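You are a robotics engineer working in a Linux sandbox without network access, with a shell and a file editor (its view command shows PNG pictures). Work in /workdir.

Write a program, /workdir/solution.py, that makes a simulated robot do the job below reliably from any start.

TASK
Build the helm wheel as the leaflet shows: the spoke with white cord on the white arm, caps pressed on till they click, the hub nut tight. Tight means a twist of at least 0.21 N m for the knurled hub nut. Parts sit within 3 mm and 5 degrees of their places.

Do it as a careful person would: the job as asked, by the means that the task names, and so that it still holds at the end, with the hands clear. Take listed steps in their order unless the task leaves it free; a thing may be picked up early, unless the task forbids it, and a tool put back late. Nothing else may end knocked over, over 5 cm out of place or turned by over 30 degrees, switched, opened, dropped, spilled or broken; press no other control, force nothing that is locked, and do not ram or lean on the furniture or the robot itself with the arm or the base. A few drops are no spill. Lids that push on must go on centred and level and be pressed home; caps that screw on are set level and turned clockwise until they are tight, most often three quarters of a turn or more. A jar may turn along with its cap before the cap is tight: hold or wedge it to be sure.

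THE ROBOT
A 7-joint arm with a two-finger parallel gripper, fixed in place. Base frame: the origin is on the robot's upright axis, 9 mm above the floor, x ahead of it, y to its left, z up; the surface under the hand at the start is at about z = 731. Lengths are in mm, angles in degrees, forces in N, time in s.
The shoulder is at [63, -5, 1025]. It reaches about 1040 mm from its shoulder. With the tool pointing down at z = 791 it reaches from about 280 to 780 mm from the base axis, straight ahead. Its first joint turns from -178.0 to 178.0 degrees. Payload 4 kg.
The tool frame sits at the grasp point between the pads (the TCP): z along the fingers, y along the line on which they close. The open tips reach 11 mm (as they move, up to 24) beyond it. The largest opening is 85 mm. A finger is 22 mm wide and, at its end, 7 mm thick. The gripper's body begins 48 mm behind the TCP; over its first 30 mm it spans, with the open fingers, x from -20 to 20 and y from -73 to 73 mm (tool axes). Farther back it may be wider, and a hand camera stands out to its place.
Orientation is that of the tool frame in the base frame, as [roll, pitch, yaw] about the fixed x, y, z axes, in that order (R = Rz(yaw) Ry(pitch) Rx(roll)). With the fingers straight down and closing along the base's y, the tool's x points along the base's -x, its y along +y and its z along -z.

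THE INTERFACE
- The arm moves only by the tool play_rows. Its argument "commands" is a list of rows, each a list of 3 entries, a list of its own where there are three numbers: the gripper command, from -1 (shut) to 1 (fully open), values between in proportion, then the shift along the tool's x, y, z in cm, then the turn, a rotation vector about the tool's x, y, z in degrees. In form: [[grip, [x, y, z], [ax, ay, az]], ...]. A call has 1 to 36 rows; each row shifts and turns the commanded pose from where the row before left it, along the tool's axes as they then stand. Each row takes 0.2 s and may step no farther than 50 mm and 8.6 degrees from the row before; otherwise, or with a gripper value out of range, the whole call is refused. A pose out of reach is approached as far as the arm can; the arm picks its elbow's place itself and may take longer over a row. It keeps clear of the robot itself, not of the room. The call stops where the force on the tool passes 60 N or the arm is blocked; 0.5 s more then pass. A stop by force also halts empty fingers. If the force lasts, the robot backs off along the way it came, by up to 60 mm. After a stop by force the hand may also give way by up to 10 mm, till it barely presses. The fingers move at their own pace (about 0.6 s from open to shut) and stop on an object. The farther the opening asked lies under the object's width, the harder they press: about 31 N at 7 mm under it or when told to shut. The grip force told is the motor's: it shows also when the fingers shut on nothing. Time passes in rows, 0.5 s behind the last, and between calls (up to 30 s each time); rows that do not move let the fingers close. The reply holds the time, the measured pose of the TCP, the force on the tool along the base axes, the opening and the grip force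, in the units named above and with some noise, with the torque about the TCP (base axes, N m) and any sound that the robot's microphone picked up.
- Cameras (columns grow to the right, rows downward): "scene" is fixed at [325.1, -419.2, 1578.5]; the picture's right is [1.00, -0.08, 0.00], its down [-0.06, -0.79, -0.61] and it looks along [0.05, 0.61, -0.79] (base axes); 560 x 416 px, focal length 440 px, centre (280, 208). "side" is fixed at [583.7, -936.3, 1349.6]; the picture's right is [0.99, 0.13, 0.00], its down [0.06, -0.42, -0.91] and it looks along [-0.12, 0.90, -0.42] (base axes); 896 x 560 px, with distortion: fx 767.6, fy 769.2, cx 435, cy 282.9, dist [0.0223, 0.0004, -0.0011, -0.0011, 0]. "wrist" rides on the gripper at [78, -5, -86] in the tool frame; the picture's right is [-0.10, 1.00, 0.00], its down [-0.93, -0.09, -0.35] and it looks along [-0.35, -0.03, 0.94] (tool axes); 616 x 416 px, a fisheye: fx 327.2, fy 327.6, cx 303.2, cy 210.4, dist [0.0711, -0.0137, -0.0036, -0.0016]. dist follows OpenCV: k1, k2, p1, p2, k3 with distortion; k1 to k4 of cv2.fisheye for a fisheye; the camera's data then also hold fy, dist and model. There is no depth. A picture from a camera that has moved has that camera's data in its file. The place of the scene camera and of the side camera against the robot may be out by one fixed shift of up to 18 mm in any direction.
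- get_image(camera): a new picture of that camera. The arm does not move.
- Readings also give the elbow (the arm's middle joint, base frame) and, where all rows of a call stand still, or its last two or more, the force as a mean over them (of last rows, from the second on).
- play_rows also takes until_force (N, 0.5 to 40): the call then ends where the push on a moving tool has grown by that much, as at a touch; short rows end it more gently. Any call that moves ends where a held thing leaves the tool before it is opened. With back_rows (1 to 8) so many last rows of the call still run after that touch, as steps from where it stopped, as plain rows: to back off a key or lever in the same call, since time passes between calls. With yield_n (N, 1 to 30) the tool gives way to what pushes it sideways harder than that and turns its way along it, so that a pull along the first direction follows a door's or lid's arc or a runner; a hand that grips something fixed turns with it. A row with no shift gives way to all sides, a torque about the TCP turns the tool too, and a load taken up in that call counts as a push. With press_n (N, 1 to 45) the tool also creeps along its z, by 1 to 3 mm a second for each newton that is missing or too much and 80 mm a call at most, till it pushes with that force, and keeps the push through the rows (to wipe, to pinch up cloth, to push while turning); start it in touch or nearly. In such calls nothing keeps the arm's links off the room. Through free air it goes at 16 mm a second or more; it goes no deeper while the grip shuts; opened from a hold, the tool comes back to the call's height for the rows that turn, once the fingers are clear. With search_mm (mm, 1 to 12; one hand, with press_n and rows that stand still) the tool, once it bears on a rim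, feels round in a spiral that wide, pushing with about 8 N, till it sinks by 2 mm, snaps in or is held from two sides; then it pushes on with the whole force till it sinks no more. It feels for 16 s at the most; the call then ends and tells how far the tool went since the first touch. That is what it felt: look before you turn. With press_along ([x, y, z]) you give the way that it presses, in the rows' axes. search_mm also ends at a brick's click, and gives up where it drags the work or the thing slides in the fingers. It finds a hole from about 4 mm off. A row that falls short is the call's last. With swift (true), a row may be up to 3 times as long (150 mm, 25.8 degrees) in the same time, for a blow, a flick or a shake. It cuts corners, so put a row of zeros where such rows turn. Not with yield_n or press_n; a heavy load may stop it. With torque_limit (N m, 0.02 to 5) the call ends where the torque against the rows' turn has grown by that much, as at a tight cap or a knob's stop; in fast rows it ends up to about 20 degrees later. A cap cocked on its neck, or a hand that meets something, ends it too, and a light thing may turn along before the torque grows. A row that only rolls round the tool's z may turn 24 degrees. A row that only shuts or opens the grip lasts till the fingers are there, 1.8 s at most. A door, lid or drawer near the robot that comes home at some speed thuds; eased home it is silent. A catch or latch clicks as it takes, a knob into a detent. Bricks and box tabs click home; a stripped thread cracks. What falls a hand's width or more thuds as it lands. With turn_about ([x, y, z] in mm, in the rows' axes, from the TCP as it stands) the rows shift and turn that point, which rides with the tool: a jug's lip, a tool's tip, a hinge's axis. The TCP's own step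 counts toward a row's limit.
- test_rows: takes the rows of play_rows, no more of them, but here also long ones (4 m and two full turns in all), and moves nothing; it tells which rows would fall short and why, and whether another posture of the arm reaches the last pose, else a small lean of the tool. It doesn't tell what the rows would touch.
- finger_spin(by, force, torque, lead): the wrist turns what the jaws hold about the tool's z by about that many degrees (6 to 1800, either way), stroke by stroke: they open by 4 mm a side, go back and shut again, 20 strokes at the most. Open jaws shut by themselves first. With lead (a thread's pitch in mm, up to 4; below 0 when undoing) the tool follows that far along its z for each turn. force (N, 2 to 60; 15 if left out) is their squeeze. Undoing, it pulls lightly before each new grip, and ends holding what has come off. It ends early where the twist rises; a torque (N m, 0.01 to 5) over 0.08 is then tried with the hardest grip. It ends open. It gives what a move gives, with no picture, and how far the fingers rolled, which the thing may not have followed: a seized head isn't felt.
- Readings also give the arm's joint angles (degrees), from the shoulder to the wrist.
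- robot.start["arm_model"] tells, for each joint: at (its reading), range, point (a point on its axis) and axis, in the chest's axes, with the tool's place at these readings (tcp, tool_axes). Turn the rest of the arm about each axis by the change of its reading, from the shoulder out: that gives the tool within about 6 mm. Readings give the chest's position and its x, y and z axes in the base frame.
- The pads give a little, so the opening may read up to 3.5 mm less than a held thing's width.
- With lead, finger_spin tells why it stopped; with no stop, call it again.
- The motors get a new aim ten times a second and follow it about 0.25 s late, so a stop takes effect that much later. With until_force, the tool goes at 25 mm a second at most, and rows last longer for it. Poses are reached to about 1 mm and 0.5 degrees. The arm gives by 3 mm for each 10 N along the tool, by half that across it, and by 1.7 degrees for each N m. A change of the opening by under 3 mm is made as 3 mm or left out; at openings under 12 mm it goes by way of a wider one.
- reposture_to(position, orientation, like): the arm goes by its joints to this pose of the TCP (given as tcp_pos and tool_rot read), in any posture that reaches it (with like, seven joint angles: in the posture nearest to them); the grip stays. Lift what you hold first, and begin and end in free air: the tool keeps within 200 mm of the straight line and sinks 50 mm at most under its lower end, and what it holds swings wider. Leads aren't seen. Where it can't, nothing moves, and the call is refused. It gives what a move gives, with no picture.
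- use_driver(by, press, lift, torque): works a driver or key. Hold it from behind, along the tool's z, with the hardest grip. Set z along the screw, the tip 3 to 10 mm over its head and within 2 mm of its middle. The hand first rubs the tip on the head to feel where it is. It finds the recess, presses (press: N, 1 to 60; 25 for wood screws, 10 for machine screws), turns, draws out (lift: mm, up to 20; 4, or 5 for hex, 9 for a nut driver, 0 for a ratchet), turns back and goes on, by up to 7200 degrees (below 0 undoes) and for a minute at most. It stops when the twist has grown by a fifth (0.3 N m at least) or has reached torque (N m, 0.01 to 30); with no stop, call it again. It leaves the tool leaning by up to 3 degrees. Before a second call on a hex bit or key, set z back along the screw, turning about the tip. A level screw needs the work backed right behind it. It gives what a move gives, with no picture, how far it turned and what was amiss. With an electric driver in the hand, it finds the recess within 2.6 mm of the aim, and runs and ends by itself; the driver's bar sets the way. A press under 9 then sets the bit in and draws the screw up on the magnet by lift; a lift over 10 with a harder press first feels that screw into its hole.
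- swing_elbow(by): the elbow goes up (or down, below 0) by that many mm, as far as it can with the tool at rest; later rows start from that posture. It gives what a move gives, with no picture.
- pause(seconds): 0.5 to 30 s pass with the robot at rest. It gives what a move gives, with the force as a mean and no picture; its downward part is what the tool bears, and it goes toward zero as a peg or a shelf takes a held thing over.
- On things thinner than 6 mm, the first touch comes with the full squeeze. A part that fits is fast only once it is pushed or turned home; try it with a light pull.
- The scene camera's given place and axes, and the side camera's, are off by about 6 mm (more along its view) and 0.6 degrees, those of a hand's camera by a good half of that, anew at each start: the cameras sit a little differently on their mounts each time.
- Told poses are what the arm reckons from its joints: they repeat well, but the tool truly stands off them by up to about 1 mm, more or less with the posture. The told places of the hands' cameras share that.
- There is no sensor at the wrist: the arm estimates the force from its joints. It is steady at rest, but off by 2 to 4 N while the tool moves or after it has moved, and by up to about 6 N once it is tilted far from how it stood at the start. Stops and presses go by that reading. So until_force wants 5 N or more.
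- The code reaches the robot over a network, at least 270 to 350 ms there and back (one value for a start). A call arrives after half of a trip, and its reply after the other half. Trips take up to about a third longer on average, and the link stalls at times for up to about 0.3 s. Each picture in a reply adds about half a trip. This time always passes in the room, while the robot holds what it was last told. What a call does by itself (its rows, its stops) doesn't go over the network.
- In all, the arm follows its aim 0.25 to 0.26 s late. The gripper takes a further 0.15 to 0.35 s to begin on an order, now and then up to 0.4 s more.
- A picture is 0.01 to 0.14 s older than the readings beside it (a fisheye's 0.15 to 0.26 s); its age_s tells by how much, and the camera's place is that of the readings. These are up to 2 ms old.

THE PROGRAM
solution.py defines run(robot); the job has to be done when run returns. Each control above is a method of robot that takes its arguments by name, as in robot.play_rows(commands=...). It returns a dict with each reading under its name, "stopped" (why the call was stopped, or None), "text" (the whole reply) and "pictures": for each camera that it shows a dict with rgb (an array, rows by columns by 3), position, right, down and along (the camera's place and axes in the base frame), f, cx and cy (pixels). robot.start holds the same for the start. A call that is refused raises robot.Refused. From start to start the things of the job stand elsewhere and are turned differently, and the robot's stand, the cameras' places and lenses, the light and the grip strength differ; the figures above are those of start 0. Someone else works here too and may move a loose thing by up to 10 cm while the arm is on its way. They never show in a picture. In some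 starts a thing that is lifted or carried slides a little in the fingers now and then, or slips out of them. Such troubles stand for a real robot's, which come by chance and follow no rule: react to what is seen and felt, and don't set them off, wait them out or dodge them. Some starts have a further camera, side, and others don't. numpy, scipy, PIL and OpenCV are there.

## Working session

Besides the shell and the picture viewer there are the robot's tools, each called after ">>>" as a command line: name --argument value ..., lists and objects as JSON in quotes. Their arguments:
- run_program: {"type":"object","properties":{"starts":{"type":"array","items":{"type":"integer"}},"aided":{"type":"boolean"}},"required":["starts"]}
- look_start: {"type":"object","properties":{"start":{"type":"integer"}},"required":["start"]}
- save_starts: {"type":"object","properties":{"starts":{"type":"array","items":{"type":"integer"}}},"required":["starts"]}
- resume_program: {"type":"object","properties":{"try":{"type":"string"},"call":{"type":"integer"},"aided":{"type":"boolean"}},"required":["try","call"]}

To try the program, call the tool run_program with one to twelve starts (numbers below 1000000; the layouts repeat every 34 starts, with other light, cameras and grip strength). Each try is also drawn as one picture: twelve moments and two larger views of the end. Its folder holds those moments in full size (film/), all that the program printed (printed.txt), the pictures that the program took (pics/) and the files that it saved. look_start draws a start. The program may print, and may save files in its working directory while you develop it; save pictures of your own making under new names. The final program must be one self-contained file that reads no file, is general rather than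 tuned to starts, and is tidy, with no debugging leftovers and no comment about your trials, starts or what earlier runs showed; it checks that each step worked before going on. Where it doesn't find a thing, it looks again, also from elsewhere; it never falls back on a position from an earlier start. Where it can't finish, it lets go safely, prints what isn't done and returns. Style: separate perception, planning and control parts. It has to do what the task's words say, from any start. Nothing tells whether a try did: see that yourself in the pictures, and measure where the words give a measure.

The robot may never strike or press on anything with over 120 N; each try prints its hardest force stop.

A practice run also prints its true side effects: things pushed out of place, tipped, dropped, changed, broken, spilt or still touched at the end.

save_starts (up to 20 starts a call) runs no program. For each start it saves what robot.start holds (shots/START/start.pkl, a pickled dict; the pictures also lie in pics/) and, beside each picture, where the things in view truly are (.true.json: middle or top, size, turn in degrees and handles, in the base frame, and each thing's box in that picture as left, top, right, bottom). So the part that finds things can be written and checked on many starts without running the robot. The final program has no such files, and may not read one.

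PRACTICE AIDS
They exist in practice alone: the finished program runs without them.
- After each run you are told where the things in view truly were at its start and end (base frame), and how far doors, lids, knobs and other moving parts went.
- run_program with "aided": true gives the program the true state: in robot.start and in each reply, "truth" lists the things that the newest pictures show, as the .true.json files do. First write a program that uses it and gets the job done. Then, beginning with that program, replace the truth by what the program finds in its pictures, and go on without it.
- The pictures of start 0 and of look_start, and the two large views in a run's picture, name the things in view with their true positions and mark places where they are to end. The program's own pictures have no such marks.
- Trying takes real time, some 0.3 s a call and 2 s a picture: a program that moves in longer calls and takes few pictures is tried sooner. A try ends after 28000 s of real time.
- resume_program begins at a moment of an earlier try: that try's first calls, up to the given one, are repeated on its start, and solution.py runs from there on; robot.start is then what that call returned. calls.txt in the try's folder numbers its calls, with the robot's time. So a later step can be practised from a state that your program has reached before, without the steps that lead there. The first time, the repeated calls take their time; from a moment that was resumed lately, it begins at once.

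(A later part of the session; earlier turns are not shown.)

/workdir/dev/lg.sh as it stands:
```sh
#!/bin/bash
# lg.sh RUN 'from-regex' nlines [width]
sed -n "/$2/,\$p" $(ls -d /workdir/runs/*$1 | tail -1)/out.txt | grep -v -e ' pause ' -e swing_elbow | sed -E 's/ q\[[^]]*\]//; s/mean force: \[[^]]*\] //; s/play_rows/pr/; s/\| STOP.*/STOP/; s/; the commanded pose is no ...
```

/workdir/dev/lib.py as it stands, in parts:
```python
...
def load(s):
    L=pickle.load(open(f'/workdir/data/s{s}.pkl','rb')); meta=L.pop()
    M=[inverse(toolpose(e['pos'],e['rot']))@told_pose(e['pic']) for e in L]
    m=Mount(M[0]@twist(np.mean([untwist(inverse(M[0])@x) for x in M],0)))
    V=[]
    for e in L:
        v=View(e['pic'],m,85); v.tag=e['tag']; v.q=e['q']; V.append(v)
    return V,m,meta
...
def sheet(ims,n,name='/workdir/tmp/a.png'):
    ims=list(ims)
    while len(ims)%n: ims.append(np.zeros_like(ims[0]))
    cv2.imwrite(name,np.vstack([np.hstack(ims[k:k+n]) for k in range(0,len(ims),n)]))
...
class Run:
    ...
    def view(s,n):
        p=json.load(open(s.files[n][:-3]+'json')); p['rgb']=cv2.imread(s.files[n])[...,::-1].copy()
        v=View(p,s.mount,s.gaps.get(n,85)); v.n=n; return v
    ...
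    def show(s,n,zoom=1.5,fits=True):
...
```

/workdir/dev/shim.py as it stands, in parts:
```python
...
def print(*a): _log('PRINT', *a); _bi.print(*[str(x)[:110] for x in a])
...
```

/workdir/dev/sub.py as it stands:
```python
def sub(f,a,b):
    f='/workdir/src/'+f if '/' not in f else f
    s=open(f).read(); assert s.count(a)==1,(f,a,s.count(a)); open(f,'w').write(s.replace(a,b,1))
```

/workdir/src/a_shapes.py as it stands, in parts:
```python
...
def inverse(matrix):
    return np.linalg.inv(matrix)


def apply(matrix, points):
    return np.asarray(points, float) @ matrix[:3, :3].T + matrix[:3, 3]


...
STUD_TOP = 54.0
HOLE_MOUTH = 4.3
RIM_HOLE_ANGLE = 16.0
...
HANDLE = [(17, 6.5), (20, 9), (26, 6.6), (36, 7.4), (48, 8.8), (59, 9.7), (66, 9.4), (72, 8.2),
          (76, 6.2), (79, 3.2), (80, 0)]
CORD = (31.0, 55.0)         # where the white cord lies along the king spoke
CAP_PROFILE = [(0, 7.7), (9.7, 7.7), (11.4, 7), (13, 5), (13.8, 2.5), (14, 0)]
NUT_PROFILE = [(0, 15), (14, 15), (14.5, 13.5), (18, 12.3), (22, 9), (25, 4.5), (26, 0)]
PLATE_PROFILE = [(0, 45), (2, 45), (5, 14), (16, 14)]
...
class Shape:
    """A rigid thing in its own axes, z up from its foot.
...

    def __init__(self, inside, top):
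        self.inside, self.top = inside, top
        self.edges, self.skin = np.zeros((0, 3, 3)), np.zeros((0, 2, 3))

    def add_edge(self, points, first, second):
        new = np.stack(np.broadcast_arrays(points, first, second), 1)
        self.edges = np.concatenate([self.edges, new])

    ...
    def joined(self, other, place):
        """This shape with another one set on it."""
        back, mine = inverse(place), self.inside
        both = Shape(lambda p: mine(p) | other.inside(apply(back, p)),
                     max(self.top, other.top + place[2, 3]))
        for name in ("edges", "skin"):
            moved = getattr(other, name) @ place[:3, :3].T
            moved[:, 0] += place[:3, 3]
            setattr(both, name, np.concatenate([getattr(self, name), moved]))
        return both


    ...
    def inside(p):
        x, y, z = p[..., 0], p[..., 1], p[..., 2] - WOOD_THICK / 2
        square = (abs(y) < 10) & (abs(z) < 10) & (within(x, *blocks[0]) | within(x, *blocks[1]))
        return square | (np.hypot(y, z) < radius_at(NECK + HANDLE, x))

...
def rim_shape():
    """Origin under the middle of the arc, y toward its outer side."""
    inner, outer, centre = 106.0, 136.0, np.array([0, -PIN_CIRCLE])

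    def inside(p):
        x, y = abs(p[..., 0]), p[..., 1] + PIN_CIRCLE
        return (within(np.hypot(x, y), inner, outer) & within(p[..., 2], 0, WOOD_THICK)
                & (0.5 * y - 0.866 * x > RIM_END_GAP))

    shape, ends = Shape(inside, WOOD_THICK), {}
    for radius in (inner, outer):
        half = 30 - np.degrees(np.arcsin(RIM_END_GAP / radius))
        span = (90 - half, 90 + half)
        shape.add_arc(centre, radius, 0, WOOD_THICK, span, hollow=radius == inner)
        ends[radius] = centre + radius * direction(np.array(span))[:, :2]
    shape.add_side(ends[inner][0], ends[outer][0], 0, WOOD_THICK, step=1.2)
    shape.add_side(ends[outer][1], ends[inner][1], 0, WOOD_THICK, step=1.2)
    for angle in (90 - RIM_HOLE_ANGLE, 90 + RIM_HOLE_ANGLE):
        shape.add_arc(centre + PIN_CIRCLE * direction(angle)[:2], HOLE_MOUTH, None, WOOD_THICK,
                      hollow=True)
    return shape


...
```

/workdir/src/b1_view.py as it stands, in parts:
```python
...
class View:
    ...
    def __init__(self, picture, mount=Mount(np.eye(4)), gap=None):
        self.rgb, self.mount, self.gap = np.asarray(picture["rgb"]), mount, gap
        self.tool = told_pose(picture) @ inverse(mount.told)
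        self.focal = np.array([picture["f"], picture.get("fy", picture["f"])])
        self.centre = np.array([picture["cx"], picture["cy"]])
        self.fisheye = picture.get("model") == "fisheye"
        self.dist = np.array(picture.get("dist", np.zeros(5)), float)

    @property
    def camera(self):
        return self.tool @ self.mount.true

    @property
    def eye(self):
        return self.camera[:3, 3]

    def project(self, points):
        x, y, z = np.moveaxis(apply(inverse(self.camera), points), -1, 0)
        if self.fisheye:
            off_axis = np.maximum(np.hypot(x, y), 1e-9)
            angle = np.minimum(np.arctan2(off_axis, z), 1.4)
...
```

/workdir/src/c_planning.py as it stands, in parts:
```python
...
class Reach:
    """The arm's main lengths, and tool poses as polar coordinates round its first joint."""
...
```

View /workdir/start0/pics/000_scene.png

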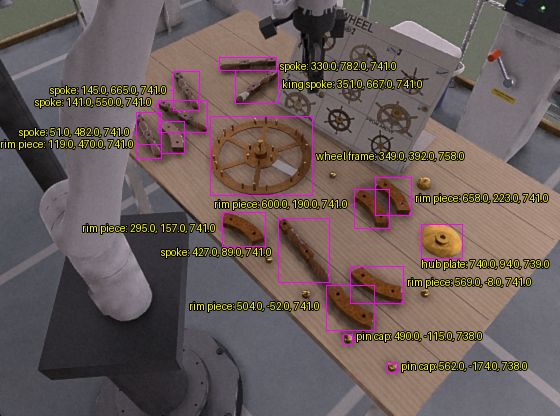

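View /workdir/start0/pics/000_side.png

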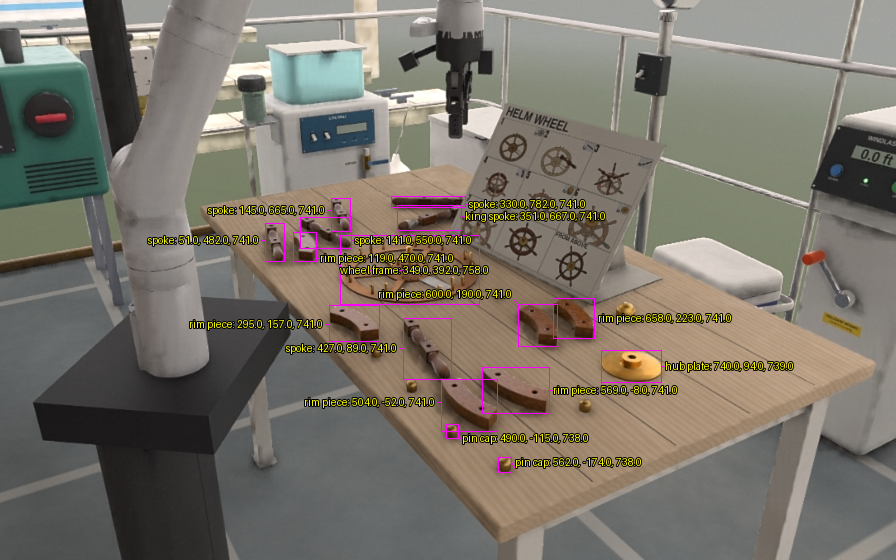

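```bash
cd /workdir && dev/lg.sh 009_start3 '== fill hub plate' 75 230; tail -3 runs/009_start3/out.txt
```

```text
== fill hub plate (4568s)
== pick grasp(plate@796,23/-0 s0.92 sq=0 cost=49 open=44 polar=[736.   2. 767.  -0.  -8.  -2.]) (4568s)
#2380 pr n=19 g=44 d=[16.5 -226.0 256.9] | t4808.9 [788.6 22.8 812.0] [180.0 -7.9 -0.3] F[1.4 -1.5 -0.9] M[0.19 0.33 -0.09] gap43.9 gf0.1 
#2382 PIC 671
   fit plate pic 671 q 0.80 n 176 [-0.35 -0.64 -0.    0.   -0.    0.  ] 0.1s
#2383 pr n=1 g=44 d=[-0.4 0.7 15.0] | t4811.8 [791.1 21.6 797.3] [180.0 -7.9 -0.3] F[-1.4 -3.2 -1.8] M[0.38 -0.14 -0.1] gap43.9 gf0.1 
#2384 pr until_force=8.0 n=6 g=44 d=[0.0 0.0 30.0] | t4813.9 [794.4 21.6 767.1] [180.0 -7.9 -0.3] F[-0.5 -0.6 0.1] M[0.05 -0.04 -0.13] gap43.9 gf0.1 
#2385 pr n=1 g=0 d=[0.0 0.0 0.0] | t4816.0 [794.8 21.6 767.6] [-179.9 -7.9 -0.3] F[0.5 -0.4 -0.2] M[0.02 0.04 -0.07] gap29.5 gf38.1 
#2386 pr n=3 g=0 d=[4.9 0.0 -34.7] | t4817.4 [794.2 21.6 802.1] [-179.9 -7.8 -0.3] F[-0.9 -2.5 -5.8] M[0.3 -0.08 -0.13] gap29.5 gf38.0 
== set_down plate@796,22/0 s0.92 hub plate (4582s)
#2387 pr n=5 g=0 d=[-59.8 -1.2 -9.2] | t4819.5 [733.9 23.4 803.4] [-179.9 -7.9 -0.3] F[-0.4 -1.6 -2.1] M[0.02 0.22 -0.14] gap29.5 gf37.8 
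#2388 pr n=2 g=0 d=[-3.1 0.1 22.8] | t4820.9 [734.1 23.0 779.9] [-179.9 -7.9 -0.3] F[-1.4 -1.8 -3.4] M[0.09 -0.05 -0.01] gap29.5 gf37.8 
#2389 pr until_force=8.0 n=3 g=0 d=[-1.7 0.0 11.9] | t4822.4 [734.1 23.2 767.6] [-179.9 -7.9 -0.3] F[-0.6 -0.5 0.0] M[-0.08 0.12 -0.07] gap29.5 gf37.8 
== let_go (4587s)
#2390 pr n=1 g=36 d=[0.0 0.0 0.0] | t4823.8 [734.2 23.3 768.5] [-179.9 -7.9 0.2] F[-0.5 -0.4 -0.1] M[-0.1 0.06 -0.14] gap36.0 gf0.0 
#2391 pr n=4 g=36 d=[0.0 0.0 -45.0] | t4825.4 [727.7 23.5 813.4] [-179.9 -7.9 0.2] F[0.8 -2.7 0.4] M[0.14 0.37 -0.15] gap36.0 gf0.0 
== pick grasp(plate@736,23/0 s0.92 sq=1 cost=1 open=44 polar=[676.   2. 765.  -0.   0.  -2.]) (4589s)
#2392 pr n=3 g=44 d=[7.3 -0.2 2.4] | t4826.9 [735.3 23.3 811.2] [179.9 0.1 -0.2] F[-1.3 -0.2 -1.8] M[-0.18 -0.05 -0.12] gap43.9 gf0.1 
#2394 PIC 672
   fit plate pic 672 q 0.80 n 196 [-0.32  0.14 -0.    0.   -0.   -0.  ] 0.0s
#2395 pr n=2 g=44 d=[-0.3 -0.1 15.0] | t4830.0 [735.4 23.0 795.7] [179.9 0.1 -0.2] F[1.2 -2.1 -1.8] M[0.3 0.2 0.08] gap43.9 gf0.1 
#2396 pr until_force=8.0 n=7 g=44 d=[0.0 0.0 30.0] | t4832.2 [734.6 23.1 765.8] [179.9 0.1 -0.2] F[0.1 -2.4 -0.8] M[0.45 -0.01 -0.06] gap43.9 gf0.0 
#2397 pr n=1 g=0 d=[0.0 0.0 0.0] | t4834.1 [735.3 23.1 766.4] [179.9 0.0 -0.2] F[0.9 -2.3 -1.2] M[0.55 0.02 -0.1] gap29.5 gf37.6 
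#2398 pr n=3 g=0 d=[0.0 0.0 -35.0] | t4835.6 [735.3 23.4 800.4] [179.9 0.1 -0.2] F[-0.3 -1.0 -5.6] M[-0.01 -0.07 -0.24] gap29.5 gf37.4 
== seat hub plate (4597s)
#2399 pr n=36 g=0 d=[-114.3 -508.0 -30.1] | t4843.7 [427.9 423.9 830.4] [179.7 0.0 53.3] F[-0.5 -0.6 -3.5] M[0.09 -0.06 -0.1] gap29.5 gf37.8 
#2401 PIC 673
   fit plate pic 673 q 0.73 n 146 [ 0.49 -0.13  0.23 -0.33  2.18  0.01] 0.0s
   fit wheel pic 673 q 0.72 n 1288 [ 1.17 -1.03 -0.52  0.23  0.04 -0.61] 0.2s
#2402 pr n=1 g=0 d=[-3.5 0.7 6.2] | t4846.8 [426.6 420.8 824.6] [-179.8 -2.2 52.7] F[-0.1 -1.0 -3.2] M[0.05 0.13 -0.18] gap29.5 gf37.3 
#2404 PIC 674
   fit plate pic 674 q 0.76 n 145 [-0.02 -0.02 -0.1  -0.1   0.29  0.  ] 0.0s
   fit wheel pic 674 q 0.75 n 1241 [ 0.93 -0.63 -0.61  0.04  0.05 -0.67] 0.1s
#2405 pr n=1 g=0 d=[0.0 0.0 -0.5] | t4849.8 [426.7 420.4 824.1] [-179.5 -2.5 52.7] F[-0.3 -1.4 -2.9] M[0.07 0.19 -0.18] gap29.5 gf37.6 
#2406 pr until_force=8.0 n=13 g=0 d=[-1.8 0.3 37.9] | t4853.5 [426.5 420.5 792.1] [-179.5 -2.5 52.7] F[-1.1 -2.7 -2.8] M[0.49 -0.01 -0.09] gap29.5 gf37.8 stopped in row 13: force was asked; the commanded pose now lies on the row's
#2409 PIC 675
== let_go (4628s)
#2410 pr n=1 g=36 d=[0.0 0.0 0.0] | t4858.6 [426.5 420.7 792.3] [-179.5 -2.5 52.7] F[-1.7 -3.2 -1.1] M[0.55 -0.1 -0.17] gap36.0 gf0.1 
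#2411 pr n=4 g=36 d=[0.0 0.0 -45.0] | t4860.2 [425.0 418.7 837.9] [-179.5 -2.7 52.7] F[-1.9 0.0 -3.2] M[-0.13 -0.09 -0.35] gap36.0 gf0.0 
#2413 PIC 676
   fit wheel pic 676 q 0.77 n 1653 [ 1.16 -0.65 -0.42  0.05  0.39 -0.79] 0.2s
== fill hub nut (4634s)
== pick grasp(nut@457,214/-0 s0.93 sq=1 cost=1 open=46 polar=[451.  28. 761.   0.   0.   2.]) (4634s)
#2414 pr n=13 g=46 d=[-117.4 173.5 27.5] | t4865.8 [456.5 213.8 805.6] [-179.9 -0.2 30.2] F[-0.6 -0.5 -0.2] M[0.11 0.19 -0.2] gap46.1 gf0.1 
#2416 PIC 677
   fit nut pic 677 q 0.83 n 128 [-0.35 -0.88  0.    0.    0.    0.  ] 0.0s
#2417 pr n=2 g=46 d=[-0.8 0.6 15.0] | t4868.9 [455.7 212.8 790.5] [-179.9 -0.1 30.2] F[0.4 -3.3 0.7] M[0.47 0.27 -0.15] gap46.1 gf0.1 
#2418 pr until_force=8.0 n=7 g=46 d=[0.0 0.0 30.0] | t4871.1 [456.4 212.4 760.7] [-179.9 -0.1 30.2] F[0.2 -0.6 -2.5] M[0.12 0.12 0.0] gap46.1 gf0.1 
#2419 pr n=1 g=0 d=[0.0 0.0 0.0] | t4873.1 [456.4 212.4 760.8] [-179.9 -0.1 30.2] F[0.3 -0.8 -2.5] M[0.14 0.13 -0.01] gap31.7 gf38.1 
#2420 pr n=3 g=0 d=[0.0 0.0 -35.0] | t4874.5 [456.5 212.8 795.5] [-179.9 -0.2 30.2] F[-0.2 -1.4 -1.7] M[0.16 0.05 -0.17] gap31.7 gf37.8 
== seat hub nut (4643s)
#2421 pr n=19 g=0 d=[117.9 -179.2 -28.7] | t4879.2 [427.8 423.7 824.4] [179.9 -0.4 53.7] F[0.3 -2.0 -1.0] M[0.35 0.47 -0.27] gap31.7 gf37.7 
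#2423 PIC 678
   fit nut pic 678 q 0.67 n 126 [ 0.62 -0.19  0.01  0.   -0.54  0.  ] 0.0s
   fit wheel pic 678 q 0.74 n 1417 [ 1.1  -0.91 -0.55  0.32 -0.05 -0.58] 0.2s
#2424 pr n=1 g=0 d=[-1.7 0.4 5.5] | t4882.3 [427.1 422.5 819.4] [179.7 0.1 52.7] F[-2.5 -2.6 -1.1] M[0.37 0.02 -0.1] gap31.7 gf38.2 
#2426 PIC 679
   fit nut pic 679 q 0.72 n 127 [ 0.84 -0.13  0.37 -0.   -0.92 -0.  ] 0.0s
   fit wheel pic 679 q 0.74 n 1377 [ 1.1  -0.6  -0.3   0.33 -0.01 -0.6 ] 0.2s
#2427 pr n=1 g=0 d=[-0.5 0.0 0.5] | t4885.4 [426.1 422.1 818.6] [-179.8 1.3 52.7] F[-1.0 -2.0 -1.2] M[0.33 0.18 -0.18] gap31.7 gf37.8 
#2428 pr until_force=8.0 n=8 g=0 d=[0.6 0.1 22.0] | t4887.5 [427.1 422.3 811.6] [-180.0 1.2 52.6] F[0.5 -0.6 -0.6] M[0.05 0.11 -0.17] gap31.7 gf36.9 stopped in row 7: force was asked; the commanded pose now lies on the row's line 
#2431 PIC 680
#2432 finger_spin by=1800 force=15 torque=0.3 lead=1.75 | t4956.3 [427.6 422.6 806.8] [179.4 -1.3 -148.0] F[-1.7 0.1 -0.8] M[-0.15 0.0 0.04] gap47.2 gf0.1 fingers rolled: 920.0 strokes: 6 
#2434 PIC 681
#2435 finger_spin by=1800 force=15 torque=0.3 lead=1.75 | t5019.1 [428.4 422.6 803.6] [179.2 -0.7 -148.4] F[-1.0 0.0 -0.7] M[-0.09 0.09 -0.11] gap47.2 gf0.1 fingers rolled: 720.0 strokes: 5 
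== let_go (5162s)
#2436 pr n=1 g=38 d=[0.0 0.0 0.0] | t5020.6 [428.3 422.6 803.6] [179.2 -0.7 -148.4] F[-1.0 -0.2 -0.7] M[-0.06 0.08 -0.1] gap38.5 gf0.0 
#2437 pr n=4 g=38 d=[0.0 0.0 -45.0] | t5022.2 [429.0 422.5 848.5] [179.2 -0.7 -148.4] F[-0.8 -0.6 -1.9] M[0.16 -0.13 -0.31] gap38.5 gf0.0 
#2439 PIC 682
   fit wheel pic 682 q 0.79 n 1809 [ 1.1  -0.44 -0.49 -0.45 -0.19 -0.66] 0.2s
END 5166s {'call': 2439, 'pic': 682}
#2439 PIC 682
   fit wheel pic 682 q 0.79 n 1809 [ 1.1  -0.44 -0.49 -0.45 -0.19 -0.66] 0.2s
END 5166s {'call': 2439, 'pic': 682}
```

```bash
cd /workdir && for r in 007_start0 009_start0 009_start1 009_start22 009_start3 009_start9 009_start4; do echo "--- $r"; grep -n -B3 "left the tool" runs/$r/out.txt | grep -E 'left the tool' | sed -E 's/ q\[[^]]*\]//' | cut -c1-220; grep -E '^== (pick|fill)' runs/$r/out.txt | wc -l; done; cat runs/009_start0/printed.txt | tail -30
```

```text
--- 007_start0
216:#158 play_rows n=3 g=0 d=[-0.0 0.0 -35.0] | t334.8 [148.5 540.1 796.7] [-179.8 -0.2 138.3] F[-0.1 1.1 0.7] M[-0.22 -0.13 -0.06] gap0.0 gf21.6 stopped in row 3: the held thing left the tool; the commanded pose is now 
218:== SETBACK in pick stopped in row 3: the held thing left the tool; the commanded pose is now the measured one
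219:PRINT spoke 3: stopped in row 3: the held thing left the tool; the commanded pose is now the measured one
281:<run_path>.Setback: stopped in row 3: the held thing left the tool; the commanded pose is now the measured one
9
--- 009_start0
154:#115 play_rows n=36 g=0 d=[-315.7 -50.1 -4.3] | t247.3 [309.7 579.1 809.9] [179.9 -0.1 150.1] F[-0.3 0.5 0.2] M[-0.25 0.07 -0.12] gap0.0 gf22.3 stopped in row 17: the held thing left the tool; the commanded pose is n
156:== SETBACK in seat stopped in row 17: the held thing left the tool; the commanded pose is now the measured one
157:PRINT spoke 1: stopped in row 17: the held thing left the tool; the commanded pose is now the measured one
820:#635 play_rows n=18 g=0 d=[246.9 -64.1 -4.8] | t1283.4 [436.5 265.6 797.2] [-179.6 0.1 81.9] F[-0.8 0.8 1.4] M[-0.11 -0.12 0.06] gap0.0 gf24.9 stopped in row 15: the held thing left the tool; the commanded pose is no
822:== SETBACK in seat stopped in row 15: the held thing left the tool; the commanded pose is now the measured one
823:PRINT cap 1: stopped in row 15: the held thing left the tool; the commanded pose is now the measured one
33
--- 009_start1
165:#134 play_rows n=23 g=0 d=[-64.9 -6.9 0.1] | t301.1 [246.8 670.8 860.5] [179.9 -0.2 54.5] F[-0.5 1.1 -1.2] M[0.07 0.1 0.12] gap0.0 gf26.9 stopped in row 4: the held thing left the tool; the commanded pose is now the 
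167:== SETBACK in set_down stopped in row 4: the held thing left the tool; the commanded pose is now the measured one
168:PRINT king spoke: stopped in row 4: the held thing left the tool; the commanded pose is now the measured one
563:#478 play_rows n=36 g=0 d=[-71.5 -138.4 -75.0] | t997.7 [682.0 316.7 876.7] [179.9 -0.1 -30.8] F[-3.1 0.1 0.3] M[0.0 -0.26 0.19] gap0.0 gf23.5 stopped in row 8: the held thing left the tool; the commanded pose is now
565:== SETBACK in seat stopped in row 8: the held thing left the tool; the commanded pose is now the measured one
566:PRINT spoke 4: stopped in row 8: the held thing left the tool; the commanded pose is now the measured one
659:#558 play_rows n=3 g=0 d=[0.0 0.0 -35.0] | t1162.2 [115.2 333.5 801.3] [179.7 -0.2 136.5] F[-2.6 2.0 -2.3] M[-0.31 -0.48 0.07] gap0.0 gf24.2 stopped in row 3: the held thing left the tool; the commanded pose is now t
661:== SETBACK in pick stopped in row 3: the held thing left the tool; the commanded pose is now the measured one
662:PRINT spoke 5: stopped in row 3: the held thing left the tool; the commanded pose is now the measured one
34
--- 009_start22
70
--- 009_start3
44
--- 009_start9
32
--- 009_start4
0
spoke 1: stopped in row 17: the held thing left the tool; the commanded pose is now the measured one
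spoke 5: the fingers missed the spoke
spoke 5: the fingers missed the spoke
cap 1: the arm fell short
cap 1: stopped in row 15: the held thing left the tool; the commanded pose is now the measured one
cap 1: the arm fell short
r = g(s, *a, **k)
             ~^^^^^^^^^^^^
  File "solution.py", line 1282, in build
    self.fill(slot)
    ~~~~~~~~~^^^^^^
  File "solution.py", line 1331, in f
    try: r = g(s, *a, **k)
             ~^^^^^^^^^^^^
  File "solution.py", line 1275, in fill
    self.arm.move(raised(self.arm.aim, 50))
    ~~~~~~~~~~~~~^^^^^^^^^^^^^^^^^^^^^^^^^^
  File "solution.py", line 1050, in move
    self.follow(self.line(goal, step))
    ~~~~~~~~~~~^^^^^^^^^^^^^^^^^^^^^^^
  File "solution.py", line 1043, in follow
    raise Setback(stopped or "the arm fell short")
<run_path>.Setback: the arm fell short
```

```bash
cd /workdir && for r in 009_start0 009_start1 009_start22 009_start3 009_start9; do echo "$r wheel q:" $(grep 'fit wheel' runs/$r/out.txt | awk '{print $6"/"$8}' | sort | head -14 | tr '\n' ' '); done; grep -n "fit frame" runs/009_start4/out.txt; cat runs/009_start4/printed.txt | tail -5; python3 - <<'E'
exec(open('/workdir/dev/lib.py').read())
R=Run('009_start4')
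for n,t in R.truth.items():
    for x in t:
        if x['name']=='wheel frame': print(n,x)
R=Run('009_start1')
for n in (40,41,42,43,44):
    for x in R.truth.get(n,[]):
        if x['name']=='king spoke': print(n,x)
st=pickle.load(open('shots/0/start.pkl','rb')); print(st['arm_model']); r=Reach(st); print(vars(r))
E
grep -n -E "== fill cap|PRINT" runs/009_start22/out.txt | tail -50 | cut -c1-120
```

```text
009_start0 wheel q: 0.80/1332 0.80/1411 0.80/1420 0.81/1390 0.85/1239 0.85/748 0.85/831 0.85/832 0.86/1092 0.86/1139 0.86/1166 0.86/1371 0.86/665 0.86/741
009_start1 wheel q: 0.80/1264 0.80/1303 0.81/1268 0.81/1322 0.84/674 0.85/1175 0.85/1512 0.85/1738 0.86/1247 0.86/608 0.86/635 0.86/781 0.87/1206 0.87/1361
009_start22 wheel q: 0.77/1509 0.77/1908 0.78/1579 0.79/1556 0.79/1615 0.80/1569 0.80/1618 0.80/1729 0.80/1923 0.81/1530 0.81/1552 0.81/1606 0.81/1612 0.81/1639
009_start3 wheel q: 0.67/1261 0.69/506 0.71/495 0.72/1288 0.72/522 0.72/592 0.73/727 0.74/1377 0.74/1417 0.74/604 0.74/624 0.74/725 0.75/1241 0.75/683
009_start9 wheel q: 0.85/993 0.86/1588 0.86/556 0.86/573 0.86/652 0.87/1092 0.87/666 0.88/1364 0.88/402 0.88/953 0.89/1077 0.89/1281 0.89/228 0.89/386
7:   fit frame pic 1 q 0.99 n 889 [ 1.   -0.46 11.16 -0.   -0.   -0.16] 0.1s
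12:   fit frame pic 2 q 0.96 n 889 [-0.33  0.28  2.43  0.08  0.06  0.02] 0.1s
13:   fit frame pic 2 q 0.96 n 889 [-0. -0.  0. -0. -0. -0.] 0.0s
17:   fit frame pic 3 q 0.20 n 727 [-6.18 -5.42  4.68 -1.04  0.56  0.61] 0.1s
18:   fit frame pic 3 q 0.20 n 729 [-0.36 -0.05 -0.5  -0.13  0.1   0.13] 0.0s
22:   fit frame pic 4 q 0.16 n 802 [-1.8  -7.39  3.99 -0.32  1.39  0.17] 0.1s
23:   fit frame pic 4 q 0.16 n 802 [-0.05 -0.05 -0.68 -0.39  0.13  0.08] 0.0s
27:   fit frame pic 5 q 0.14 n 724 [-2.71 -8.42 -0.35  0.1   2.15  0.51] 0.1s
28:   fit frame pic 5 q 0.14 n 709 [ 0.51 -0.25 -0.23  0.34  0.64  0.28] 0.0s
32:   fit frame pic 6 q 0.18 n 641 [-5.   -1.27  4.45  1.02  1.07  0.26] 0.1s
33:   fit frame pic 6 q 0.18 n 648 [-0.92 -0.1  -4.44  1.78  1.43 -0.16] 0.0s
38:   fit frame pic 7 q 0.20 n 618 [-8.41  0.44 -4.94  1.26  0.36 -0.32] 0.1s
39:   fit frame pic 7 q 0.21 n 621 [-0.2   0.37 -0.77  0.26  0.25  0.22] 0.0s
43:   fit frame pic 8 q 0.15 n 768 [ 3.45 -8.42  1.85  0.57  0.6   0.07] 0.1s
44:   fit frame pic 8 q 0.15 n 768 [ 0.12 -0.01 -0.22 -0.07  0.45 -0.12] 0.0s
             ~^^^^^^^^^^^^
  File "solution.py", line 1151, in calibrate_on
    raise Setback("the wheel frame could not be measured")
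<run_path>.Setback: the wheel frame could not be measured

1 {'name': 'wheel frame', 'centre': [387.0, 464.0, 775.0], 'size': [267.0, 263.0, 54.0], 'yaw': 124.0, 'tilt': 0, 'foot_top_z': [748.0, 802.0]}
2 {'name': 'wheel frame', 'centre': [387.0, 464.0, 775.0], 'size': [267.0, 263.0, 54.0], 'yaw': 124.0, 'tilt': 0, 'foot_top_z': [748.0, 802.0]}
3 {'name': 'wheel frame', 'centre': [389.0, 367.0, 775.0], 'size': [267.0, 263.0, 54.0], 'yaw': 124.0, 'tilt': 0, 'foot_top_z': [748.0, 802.0]}
4 {'name': 'wheel frame', 'centre': [389.0, 367.0, 775.0], 'size': [267.0, 263.0, 54.0], 'yaw': 124.0, 'tilt': 0, 'foot_top_z': [748.0, 802.0]}
5 {'name': 'wheel frame', 'centre': [389.0, 367.0, 775.0], 'size': [267.0, 263.0, 54.0], 'yaw': 124.0, 'tilt': 0, 'foot_top_z': [748.0, 802.0]}
6 {'name': 'wheel frame', 'centre': [389.0, 367.0, 775.0], 'size': [267.0, 263.0, 54.0], 'yaw': 124.0, 'tilt': 0, 'foot_top_z': [748.0, 802.0]}
7 {'name': 'wheel frame', 'centre': [389.0, 367.0, 775.0], 'size': [267.0, 263.0, 54.0], 'yaw': 124.0, 'tilt': 0, 'foot_top_z': [748.0, 802.0]}
8 {'name': 'wheel frame', 'centre': [389.0, 367.0, 775.0], 'size': [267.0, 263.0, 54.0], 'yaw': 124.0, 'tilt': 0, 'foot_top_z': [748.0, 802.0]}
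40 {'name': 'king spoke', 'centre': [263.0, 729.0, 748.0], 'size': [178.0, 20.0, 20.0], 'yaw': 27.0, 'tilt': 90, 'foot_top_z': [738.0, 758.0]}
41 {'name': 'king spoke', 'centre': [263.0, 729.0, 748.0], 'size': [178.0, 20.0, 20.0], 'yaw': 27.0, 'tilt': 90, 'foot_top_z': [738.0, 758.0]}
42 {'name': 'king spoke', 'centre': [263.0, 729.0, 748.0], 'size': [178.0, 20.0, 20.0], 'yaw': 27.0, 'tilt': 90, 'foot_top_z': [738.0, 758.0]}
43 {'name': 'king spoke', 'centre': [263.0, 729.0, 748.0], 'size': [178.0, 20.0, 20.0], 'yaw': 27.0, 'tilt': 90, 'foot_top_z': [738.0, 758.0]}
44 {'name': 'king spoke', 'centre': [263.0, 729.0, 748.0], 'size': [178.0, 20.0, 20.0], 'yaw': 27.0, 'tilt': 90, 'foot_top_z': [738.0, 758.0]}
{'at': [32.0, 26.48, -9.5, 73.19, 4.29, 80.7, 138.74], 'range': [[-175.0, 175.0], [-126.0, 126.0], [-175.0, 175.0], [2.0, 145.0], [-175.0, 175.0], [-117.0, 117.0], [-175.0, 175.0]], 'point': [[60.0, 0.0, -128.4], [62.8, -4.6, 0.0], [145.8, 39.7, 188.3], [221.2, 94.3, 377.1], [371.8, 234.6, 343.8], [450.3, 303.6, 326.6], [450.2, 303.6, 159.2]], 'axis': [[0.0, 0.0, 1.0], [-0.5299, 0.8481, 0.0], [-0.3781, -0.2362, -0.8951], [-0.6479, 0.7582, 0.0736], [-0.7424, -0.6501, 0.162], [-0.6588, 0.7523, -0.0002], [0.0002, 0.0004, 1.0]], 'slides': [False, False, False, False, False, False, False], 'tcp': [450.1, 303.6, 17.1], 'tool_axes': [[-1.0, 0.001, 0.0002], [0.001, 1.0, -0.0004], [-0.0002, -0.0004, -1.0]]}
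{'shoulder': array([  59.9 ,   -0.02, 1024.9 ]), 'upper': np.float64(420.8042128822894), 'fore': np.float64(314.3939652838903), 'hand': np.float64(309.500064620359)}
510:== fill cap 1 (741s)
548:PRINT cap 1: the arm fell short
646:PRINT cap 1: the arm fell short
742:PRINT cap 1: the arm fell short
842:PRINT cap 1: the arm fell short
943:PRINT cap 1: the arm fell short
1006:PRINT cap 1: the cap is no longer there
1069:== fill cap 2 (1737s)
1107:PRINT cap 2: the arm fell short
1176:PRINT cap 2: the cap is no longer there
1249:PRINT cap 2: the cap is no longer there
1320:PRINT cap 2: the cap is no longer there
1389:PRINT cap 2: the cap is no longer there
1461:PRINT cap 2: the cap is no longer there
1522:== fill cap 3 (2391s)
1530:PRINT cap 3: the cap is no longer there
1600:PRINT cap 3: the cap is no longer there
1666:PRINT cap 3: nothing to grasp
1733:PRINT cap 3: the cap is no longer there
1804:PRINT cap 3: the cap is no longer there
1875:PRINT cap 3: the cap is no longer there
1938:== fill cap 4 (2927s)
1946:PRINT cap 4: the cap is no longer there
2015:PRINT cap 4: the cap is no longer there
2082:PRINT cap 4: nothing to grasp
2149:PRINT cap 4: the cap is no longer there
2221:PRINT cap 4: the cap is no longer there
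2292:PRINT cap 4: the cap is no longer there
2357:== fill cap 5 (3452s)
2366:PRINT cap 5: the cap is no longer there
2438:PRINT cap 5: the cap is no longer there
2510:PRINT cap 5: the cap is no longer there
2580:PRINT cap 5: the cap is no longer there
2650:PRINT cap 5: the cap is no longer there
2716:PRINT cap 5: the cap is no longer there
2779:== fill cap 6 (4007s)
2788:PRINT cap 6: the cap is no longer there
2862:PRINT cap 6: the cap is no longer there
2937:PRINT cap 6: the cap is no longer there
3006:PRINT cap 6: the cap is no longer there
3074:PRINT cap 6: the cap is no longer there
3148:PRINT cap 6: the cap is no longer there
```

```bash
cd /workdir && grep -n -B2 "cap is no longer" runs/009_start22/out.txt | grep fit | head -8; grep -n -B2 "cap is no longer" runs/009_start3/out.txt | grep fit | head -4; grep -n -B6 "fingers missed" runs/009_start0/out.txt | sed -E 's/ q\[[^]]*\]//' | cut -c1-200 | head -20; sed -n 820,835p runs/009_start0/out.txt | cut -c1-100; python3 - <<'E'
exec(open('/workdir/dev/lib.py').read())
for r in ('007_start0','009_start0','009_start1','009_start22','009_start3'):
    R=Run(r); seen=set()
    for n,t in R.truth.items():
        for x in t:
            k=(x['name'],tuple(x['centre']),x['tilt'])
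            if x['tilt']>3 and k not in seen and x['foot_top_z'][0]<R.benches[0]['frame'][2,3]+25: seen.add(k); print(r,n,x['name'],x['centre'],x['yaw'],x['tilt'],x['foot_top_z'])
E
```

```text
1004-   fit cap pic 184 q 0.26 n 87 [ 1.73 -1.22  0.    0.    0.    0.  ] 0.0s
1174-   fit cap pic 220 q 0.33 n 92 [-4.19 -2.52 -0.    0.    0.   -0.  ] 0.0s
1247-   fit cap pic 236 q 0.27 n 97 [-2.8  -1.22  0.   -0.    0.    0.  ] 0.0s
1318-   fit cap pic 252 q 0.26 n 91 [-4.01  1.32 -0.    0.    0.   -0.  ] 0.0s
1387-   fit cap pic 268 q 0.27 n 88 [-1.04 -1.24 -0.    0.    0.   -0.  ] 0.0s
1459-   fit cap pic 284 q 0.30 n 93 [-4.21  1.04 -0.   -0.   -0.   -0.  ] 0.0s
1528-   fit cap pic 300 q 0.20 n 95 [ 5.16 -0.37  0.    0.    0.   -0.  ] 0.0s
1598-   fit cap pic 316 q 0.29 n 87 [-1.82  1.44  0.    0.    0.    0.  ] 0.0s
346-#262 pause  | t542.2 [322.9 749.7 807.2] [-156.1 0.1 6.3] F[-1.3 0.9 0.0] mean force: [-1.32 1.02 0.0] M[-0.38 -0.08 -0.13] gap36.4 gf0.0 
347-#263 PIC 65
348-   fit spoke pic 65 q 0.87 n 245 [-0.11 -0.63 -0.    0.   -0.   -0.24] 0.0s
349-#264 play_rows n=2 g=36 d=[0.0 -0.6 15.3] | t543.9 [322.5 756.9 792.8] [-156.2 0.1 5.9] F[-0.5 1.3 0.6] M[-0.27 -0.24 0.04] gap36.4 gf0.0 
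350-#265 play_rows until_force=8.0 n=6 g=36 d=[0.0 0.1 30.0] | t545.9 [321.8 768.1 765.3] [-156.2 0.1 5.9] F[-1.8 0.3 1.1] M[-0.21 -0.26 -0.07] gap36.4 gf0.0 
351-#266 play_rows n=1 g=0 d=[0.0 0.0 0.0] | t547.6 [322.4 770.0 772.1] [-155.7 -0.1 5.9] F[-0.2 -0.2 5.6] mean force: [-0.93 0.2 3.52] M[-0.21 -0.11 -0.11] gap0.0 gf22.5 
352:== SETBACK in pick the fingers missed the spoke
353:PRINT spoke 5: the fingers missed the spoke
--
408-#318 pause  | t665.3 [322.0 759.8 807.1] [-156.4 -0.3 4.6] F[-0.4 1.0 1.8] mean force: [-0.38 1.03 1.82] M[-0.41 -0.07 -0.06] gap36.4 gf0.1 
409-#319 PIC 81
410-   fit spoke pic 81 q 0.86 n 248 [-0.11 -0.53 -0.    0.   -0.   -0.08] 0.0s
411-#320 play_rows n=2 g=36 d=[0.1 -0.5 15.2] | t667.1 [321.4 766.8 793.4] [-156.4 -0.3 4.6] F[-0.8 0.2 0.9] M[-0.17 -0.1 0.0] gap36.4 gf0.0 
412-#321 play_rows until_force=8.0 n=7 g=36 d=[0.0 0.0 30.0] | t669.3 [320.6 778.8 765.3] [-156.4 -0.3 4.6] F[-0.6 1.1 0.9] M[-0.26 -0.16 0.03] gap36.4 gf0.0 
413-#322 play_rows n=1 g=0 d=[0.0 0.0 0.0] | t670.8 [322.1 779.8 771.9] [-156.0 -0.5 4.5] F[0.3 -0.2 5.5] mean force: [-0.07 0.09 3.35] M[-0.35 -0.09 -0.02] gap0.0 gf21.4 
414:== SETBACK in pick the fingers missed the spoke
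415:PRINT spoke 5: the fingers missed the spoke
#635 play_rows n=18 g=0 d=[246.9 -64.1 -4.8] | t1283.4 [436.5 265.6 797.2] [-179.6 0.1 81.9] F[-0.8 
#636 pause  | t1284.7 [436.5 265.6 797.3] [-179.6 0.0 81.8] F[-1.0 0.8 1.2] mean force: [-0.98 0.83 
== SETBACK in seat stopped in row 15: the held thing left the tool; the commanded pose is now the me
PRINT cap 1: stopped in row 15: the held thing left the tool; the commanded pose is now the measured
#637 pause  | t1286.0 [436.4 265.6 797.2] [-179.6 0.0 81.8] F[-1.0 0.8 1.2] mean force: [-1.0 0.85 1
#638 PIC 154
#639 play_rows n=1 g=50 d=[0.0 0.0 0.0] | t1288.0 [436.4 265.6 797.2] [-179.6 0.0 81.8] F[-1.0 0.8 1
#640 play_rows n=4 g=50 d=[0.0 -0.3 -50.0] | t1289.6 [436.8 265.7 847.6] [-179.6 0.0 81.8] F[-1.1 1.
== survey (1348s)
#641 play_rows n=18 g=85 d=[60.2 -129.8 -205.3] | t1294.1 [319.6 350.0 1052.2] [-179.8 -15.9 53.5] F
#642 pause  | t1295.4 [319.6 349.9 1051.9] [-179.8 -15.8 53.6] F[0.3 1.0 0.5] mean force: [0.24 1.02
#643 PIC 155
#644 play_rows n=28 g=85 d=[-45.3 509.4 -12.8] | t1302.4 [443.4 -113.8 1052.7] [180.0 -15.0 -16.6] F
#645 pause  | t1303.7 [443.5 -113.5 1052.4] [179.9 -15.0 -16.6] F[-0.1 0.0 0.9] mean force: [-0.03 0
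#646 PIC 156
#647 play_rows n=11 g=85 d=[-4.7 -195.4 -1.3] | t1307.3 [452.2 79.5 1052.3] [179.9 -15.0 11.6] F[0.2
007_start0 40 spoke [123.0, 526.0, 741.0] -58.0 90 [731.0, 751.0]
009_start0 131 rim piece [387.0, 281.0, 750.0] -161.0 5 [735.0, 764.0]
009_start1 40 king spoke [263.0, 729.0, 748.0] 27.0 90 [738.0, 758.0]
009_start1 180 rim piece [228.0, 336.0, 776.0] 131.0 4 [763.0, 790.0]
009_start1 245 king spoke [263.0, 730.0, 748.0] 27.0 90 [738.0, 758.0]
009_start22 56 rim piece [566.0, -44.0, 782.0] -160.0 4 [768.0, 796.0]
009_start22 61 rim piece [640.0, 46.0, 782.0] -99.0 4 [767.0, 796.0]
009_start22 62 rim piece [639.0, 47.0, 761.0] -99.0 4 [747.0, 775.0]
009_start22 76 rim piece [409.0, 82.0, 781.0] 82.0 4 [767.0, 794.0]
009_start22 81 rim piece [451.0, -26.0, 781.0] 141.0 5 [767.0, 796.0]
009_start22 129 pin cap [540.0, -32.0, 751.0] 142.0 89 [740.0, 761.0]
009_start22 149 pin cap [540.0, -32.0, 751.0] 138.0 90 [741.0, 760.0]
009_start3 53 spoke [495.0, 512.0, 765.0] 53.0 7 [746.0, 785.0]
009_start3 76 spoke [495.0, 512.0, 758.0] 54.0 5 [742.0, 775.0]
009_start3 83 spoke [496.0, 512.0, 758.0] 53.0 4 [742.0, 774.0]
009_start3 88 spoke [495.0, 512.0, 758.0] 53.0 4 [742.0, 774.0]
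009_start3 88 rim piece [337.0, 493.0, 763.0] 54.0 7 [745.0, 781.0]
009_start3 89 rim piece [336.0, 494.0, 761.0] 53.0 9 [741.0, 780.0]
009_start3 93 rim piece [321.0, 378.0, 752.0] 113.0 4 [738.0, 767.0]
009_start3 99 rim piece [336.0, 494.0, 760.0] 53.0 9 [741.0, 780.0]
009_start3 99 rim piece [415.0, 307.0, 752.0] 173.0 4 [738.0, 766.0]
009_start3 145 spoke [495.0, 512.0, 757.0] 53.0 4 [742.0, 773.0]
009_start3 182 pin cap [432.0, 309.0, 766.0] -96.0 90 [756.0, 776.0]
009_start3 675 spoke [495.0, 511.0, 756.0] 53.0 4 [740.0, 772.0]
009_start3 681 spoke [495.0, 511.0, 754.0] 53.0 4 [738.0, 771.0]
```

```bash
cd /workdir && python3 - <<'E'
exec(open('/workdir/dev/lib.py').read())
ims=[]
def crop(R,n,p,z,size=(450,300)):
    v=R.view(n); px=v.project(np.array([p],float))[0]
    im=cv2.resize(v.rgb[...,::-1],None,fx=z,fy=z,interpolation=cv2.INTER_CUBIC)
    im=cv2.getRectSubPix(im,size,(float(px[0]*z),float(px[1]*z))); cv2.putText(im,'%s %d'%(R.dir[-10:],n),(5,18),0,.6,(0,0,255),2); return im
R=Run('007_start0'); ims.append(crop(R,40,[123,526,741],1.0))
R=Run('009_start1'); ims.append(crop(R,40,[263,729,748],1.3))
R=Run('009_start22'); 
for n in (128,129,149): ims.append(crop(R,n,[540,-32,751],4))
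ims.append(cv2.resize(R.show(184,1),(450,300)))
ims.append(cv2.resize(R.show(220,1),(450,300)))
R=Run('009_start3'); ims.append(crop(R,182,[432,309,766],2))
R=Run('009_start0'); ims.append(cv2.resize(R.show(154,1),(450,300)))
sheet(ims,3)
E
```

```text
(no output)
```

View /workdir/tmp/a.png

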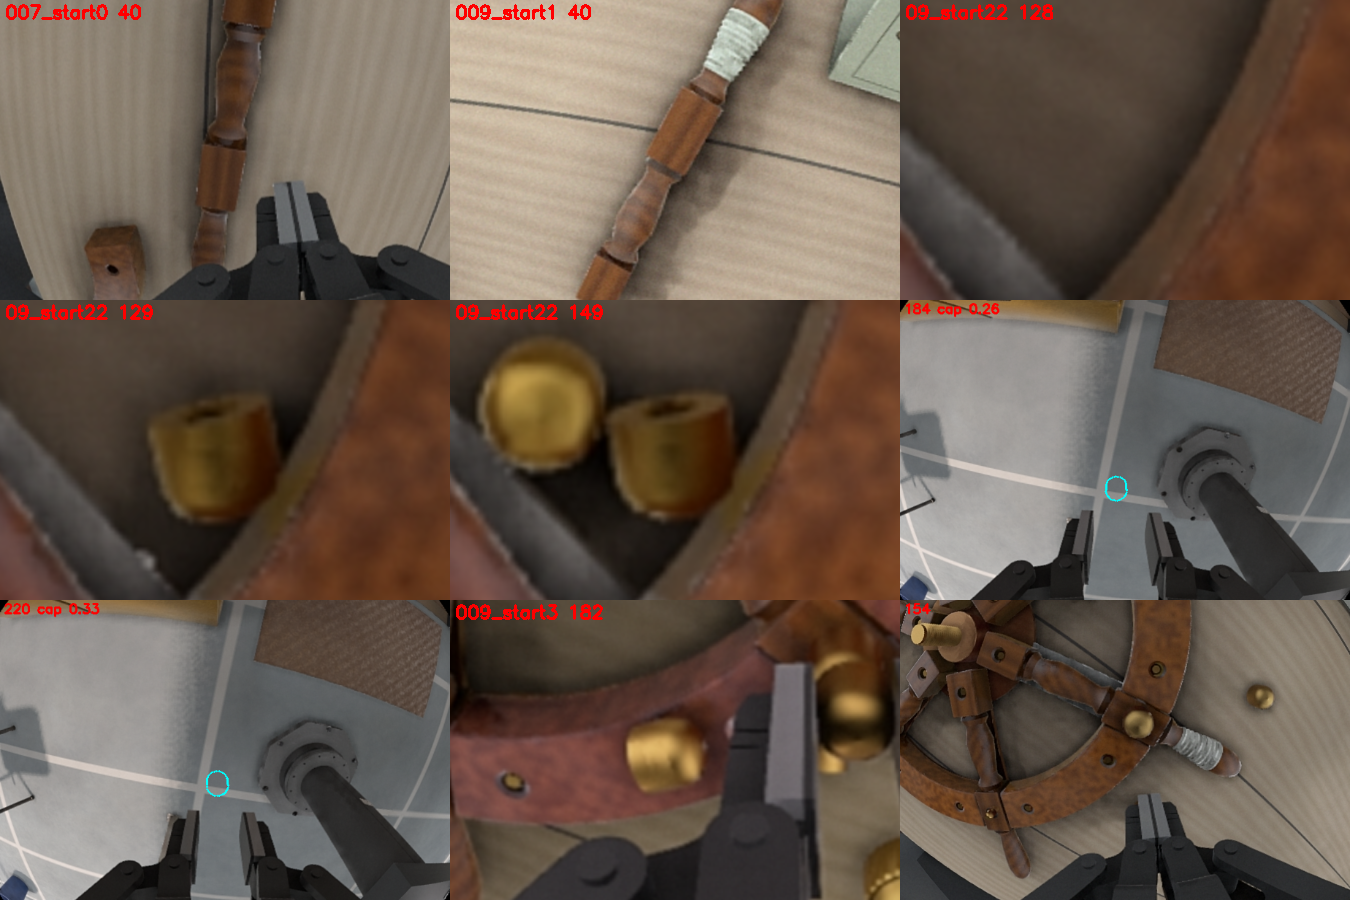

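```bash
cd /workdir && mkdir -p old && cp -r src old/src_v1 && python3 - <<'E'
exec(open('dev/sub.py').read())
f='a_shapes.py'
sub(f,"HOLE_MOUTH = 4.3","HOLE_MOUTH = 3.9")
sub(f,"(76, 6.2), (79, 3.2), (80, 0)]","(76, 6.0), (78.7, 3.2), (79.6, 0)]")
sub(f,"CAP_PROFILE = [(0, 7.7), (9.7, 7.7), (11.4, 7), (13, 5), (13.8, 2.5), (14, 0)]","CAP_PROFILE = [(0, 7.9), (9.7, 7.9), (11.4, 7.1), (13, 5), (13.8, 2.5), (14, 0)]")
sub(f,"NUT_PROFILE = [(0, 15), (14, 15), (14.5, 13.5)","NUT_PROFILE = [(0, 15.7), (14, 15.7), (14.5, 13.5)")
sub(f,"inner, outer, centre = 106.0, 136.0,","inner, outer, centre = 106.8, 135.9,")
sub(f,'''        back, mine = inverse(place), self.inside
        both = Shape(lambda p: mine(p) | other.inside(apply(back, p)),
                     max(self.top, other.top + place[2, 3]))
''','''        back, mine = inverse(place), self.inside
        both = Shape(lambda p: mine(p) | other.inside(apply(back, p)),
                     max(self.top, apply(place, other.points)[:, 2].max()))
''')
sub(f,'''    def add_edge(self, points, first, second):''','''    @property
    def points(self):
        return np.concatenate([self.edges[:, 0], self.skin[:, 0]])

    def add_edge(self, points, first, second):''')
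sub(f,"    def __init__(self, inside, top):","    def __init__(self, inside=lambda points: False, top=0.0):")
E
cat dev/t_res.py; for k in cap nut plate spoke rim; do echo $k pregrasp q: $(cat runs/009_start{0,1,3,9}/out.txt | grep -A6 "^== pick" | grep "fit $k" | awk '{print $6}' | sort | tr '\n' ' ' | cut -c1-300); done
```

```text
exec(open('/workdir/dev/lib.py').read())
# mean residual vector (mm, in the part's plane) per model edge point, over hover + in-hand pictures
kind=sys.argv[1]; S=SHAPES[kind]; D=[]
for name in ('009_start0','009_start1','009_start3','009_start9','009_start22'):
    R=Run(name); seen=set()
    for r in R.fits:
        if r['shape']!=kind or len(r['pics'])!=1 or r['gaps'][0]>80 or r['q']<.6: continue
        n=r['pics'][0]
        if r['leeway'][2]>0:
            if n-1 in seen: continue
            seen.add(n)
        v=R.view(n); f=fit_shape(S,r['guess'],[v],(3,3,0,0,0,2),(3,3,0,0,0,1))
        sc=EdgeScan(S,f.place,[v],(),9); m=sc.misses(np.zeros(6),2); P,A=outline(S,f.place,v)
        for p,a,mi,sl in zip(P,A,m,sc.slope):
            if abs(mi)<4: D.append(np.r_[p,a,mi*sl[:2]/(sl[:2]@sl[:2]),r['leeway'][2]>0])
D=np.array(D); P=D[:,:3]; E=D[:,6:8]
def rep(t,m,u):
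    e=(E*u).sum(1)
    print('%-22s'%t,'  '.join('n=%4d %.2f±%.2f'%((m&k).sum(),np.median(e[m&k]),e[m&k].std()) for k in (D[:,8]==0,D[:,8]==1) if (m&k).sum()))
top=P[:,2]>19.9; bot=P[:,2]<.1
if kind=='rim':
    Q=P[:,:2]+[0,PIN_CIRCLE]; r=np.hypot(*Q.T); u=unit(Q); t=np.c_[u[:,1],-u[:,0]]*np.sign(P[:,:1]); ang=np.degrees(np.arctan2(abs(Q[:,0]),Q[:,1]))
    for nm,z in (('top',top),('bot',bot)):
        for lo,hi in((0,12),(12,30)):
            rep('outer %s %d'%(nm,lo),z&(r>135.7)&within(ang,lo,hi),u); rep('inner %s %d'%(nm,lo),z&(r<106.2)&within(ang,lo,hi),u)
        rep('end in '+nm,z&within(r,106.3,121)&(ang>21),t); rep('end out '+nm,z&within(r,121,135.6)&(ang>21),t)
    h=within(r,115,127)&(ang<20)
    rep('hole far',h&(ang>RIM_HOLE_ANGLE+1.4),t); rep('hole near',h&(ang<RIM_HOLE_ANGLE-1.4),t); rep('hole out',h&(r>124),u); rep('hole in',h&(r<118),u)
else:
    X=np.array([1,0]); Y=np.c_[P[:,1]*0,np.sign(P[:,1])]
    for nm,z in (('top',top),('bot',bot)):
        for x in (-98,-70,-17,17): rep('face %d %s'%(x,nm),z&(abs(P[:,0]-x)<.6)&(abs(P[:,1])<9.9),X)
        rep('side in '+nm,z&(abs(P[:,1])>9.9)&(P[:,0]<-50),Y); rep('side out '+nm,z&(abs(P[:,1])>9.9)&(P[:,0]>-50),Y)
    for c in (0,-86):
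        h=top&(np.hypot(P[:,0]-c,P[:,1])<5)
        rep('hole %d +'%c,h&(P[:,0]>c+3),X); rep('hole %d -'%c,h&(P[:,0]<c-3),X); rep('hole %d side'%c,h&(abs(P[:,1])>3),Y)
    for x in list(range(-68,-19,6))+list(range(20,77,6)): rep('skin %d'%x,~top&~bot&within(P[:,0],x,x+6),Y)
    rep('tip',P[:,0]>77,X)
cap pregrasp q: 0.51 0.78 0.80 0.87 0.91 0.94 0.96 0.97 0.98 0.98 0.99 1.00 1.00 1.00 1.00
nut pregrasp q: 0.00 0.83
plate pregrasp q: 0.80 0.80
spoke pregrasp q: 0.78 0.80 0.80 0.81 0.82 0.82 0.85 0.85 0.85 0.86 0.86 0.86 0.87 0.87 0.87 0.87 0.89 0.89 0.89 0.89 0.89 0.89 0.89 0.90 0.90 0.90 0.90 0.91 0.92 0.92 0.93 0.94 0.95
rim pregrasp q: 0.14 0.16 0.60 0.67 0.71 0.72 0.73 0.74 0.75 0.75 0.76 0.77 0.77 0.77 0.78 0.78 0.78 0.78 0.79 0.79 0.80 0.80 0.80 0.80 0.80 0.82 0.83 0.84 0.86 0.86 0.86 0.87
```

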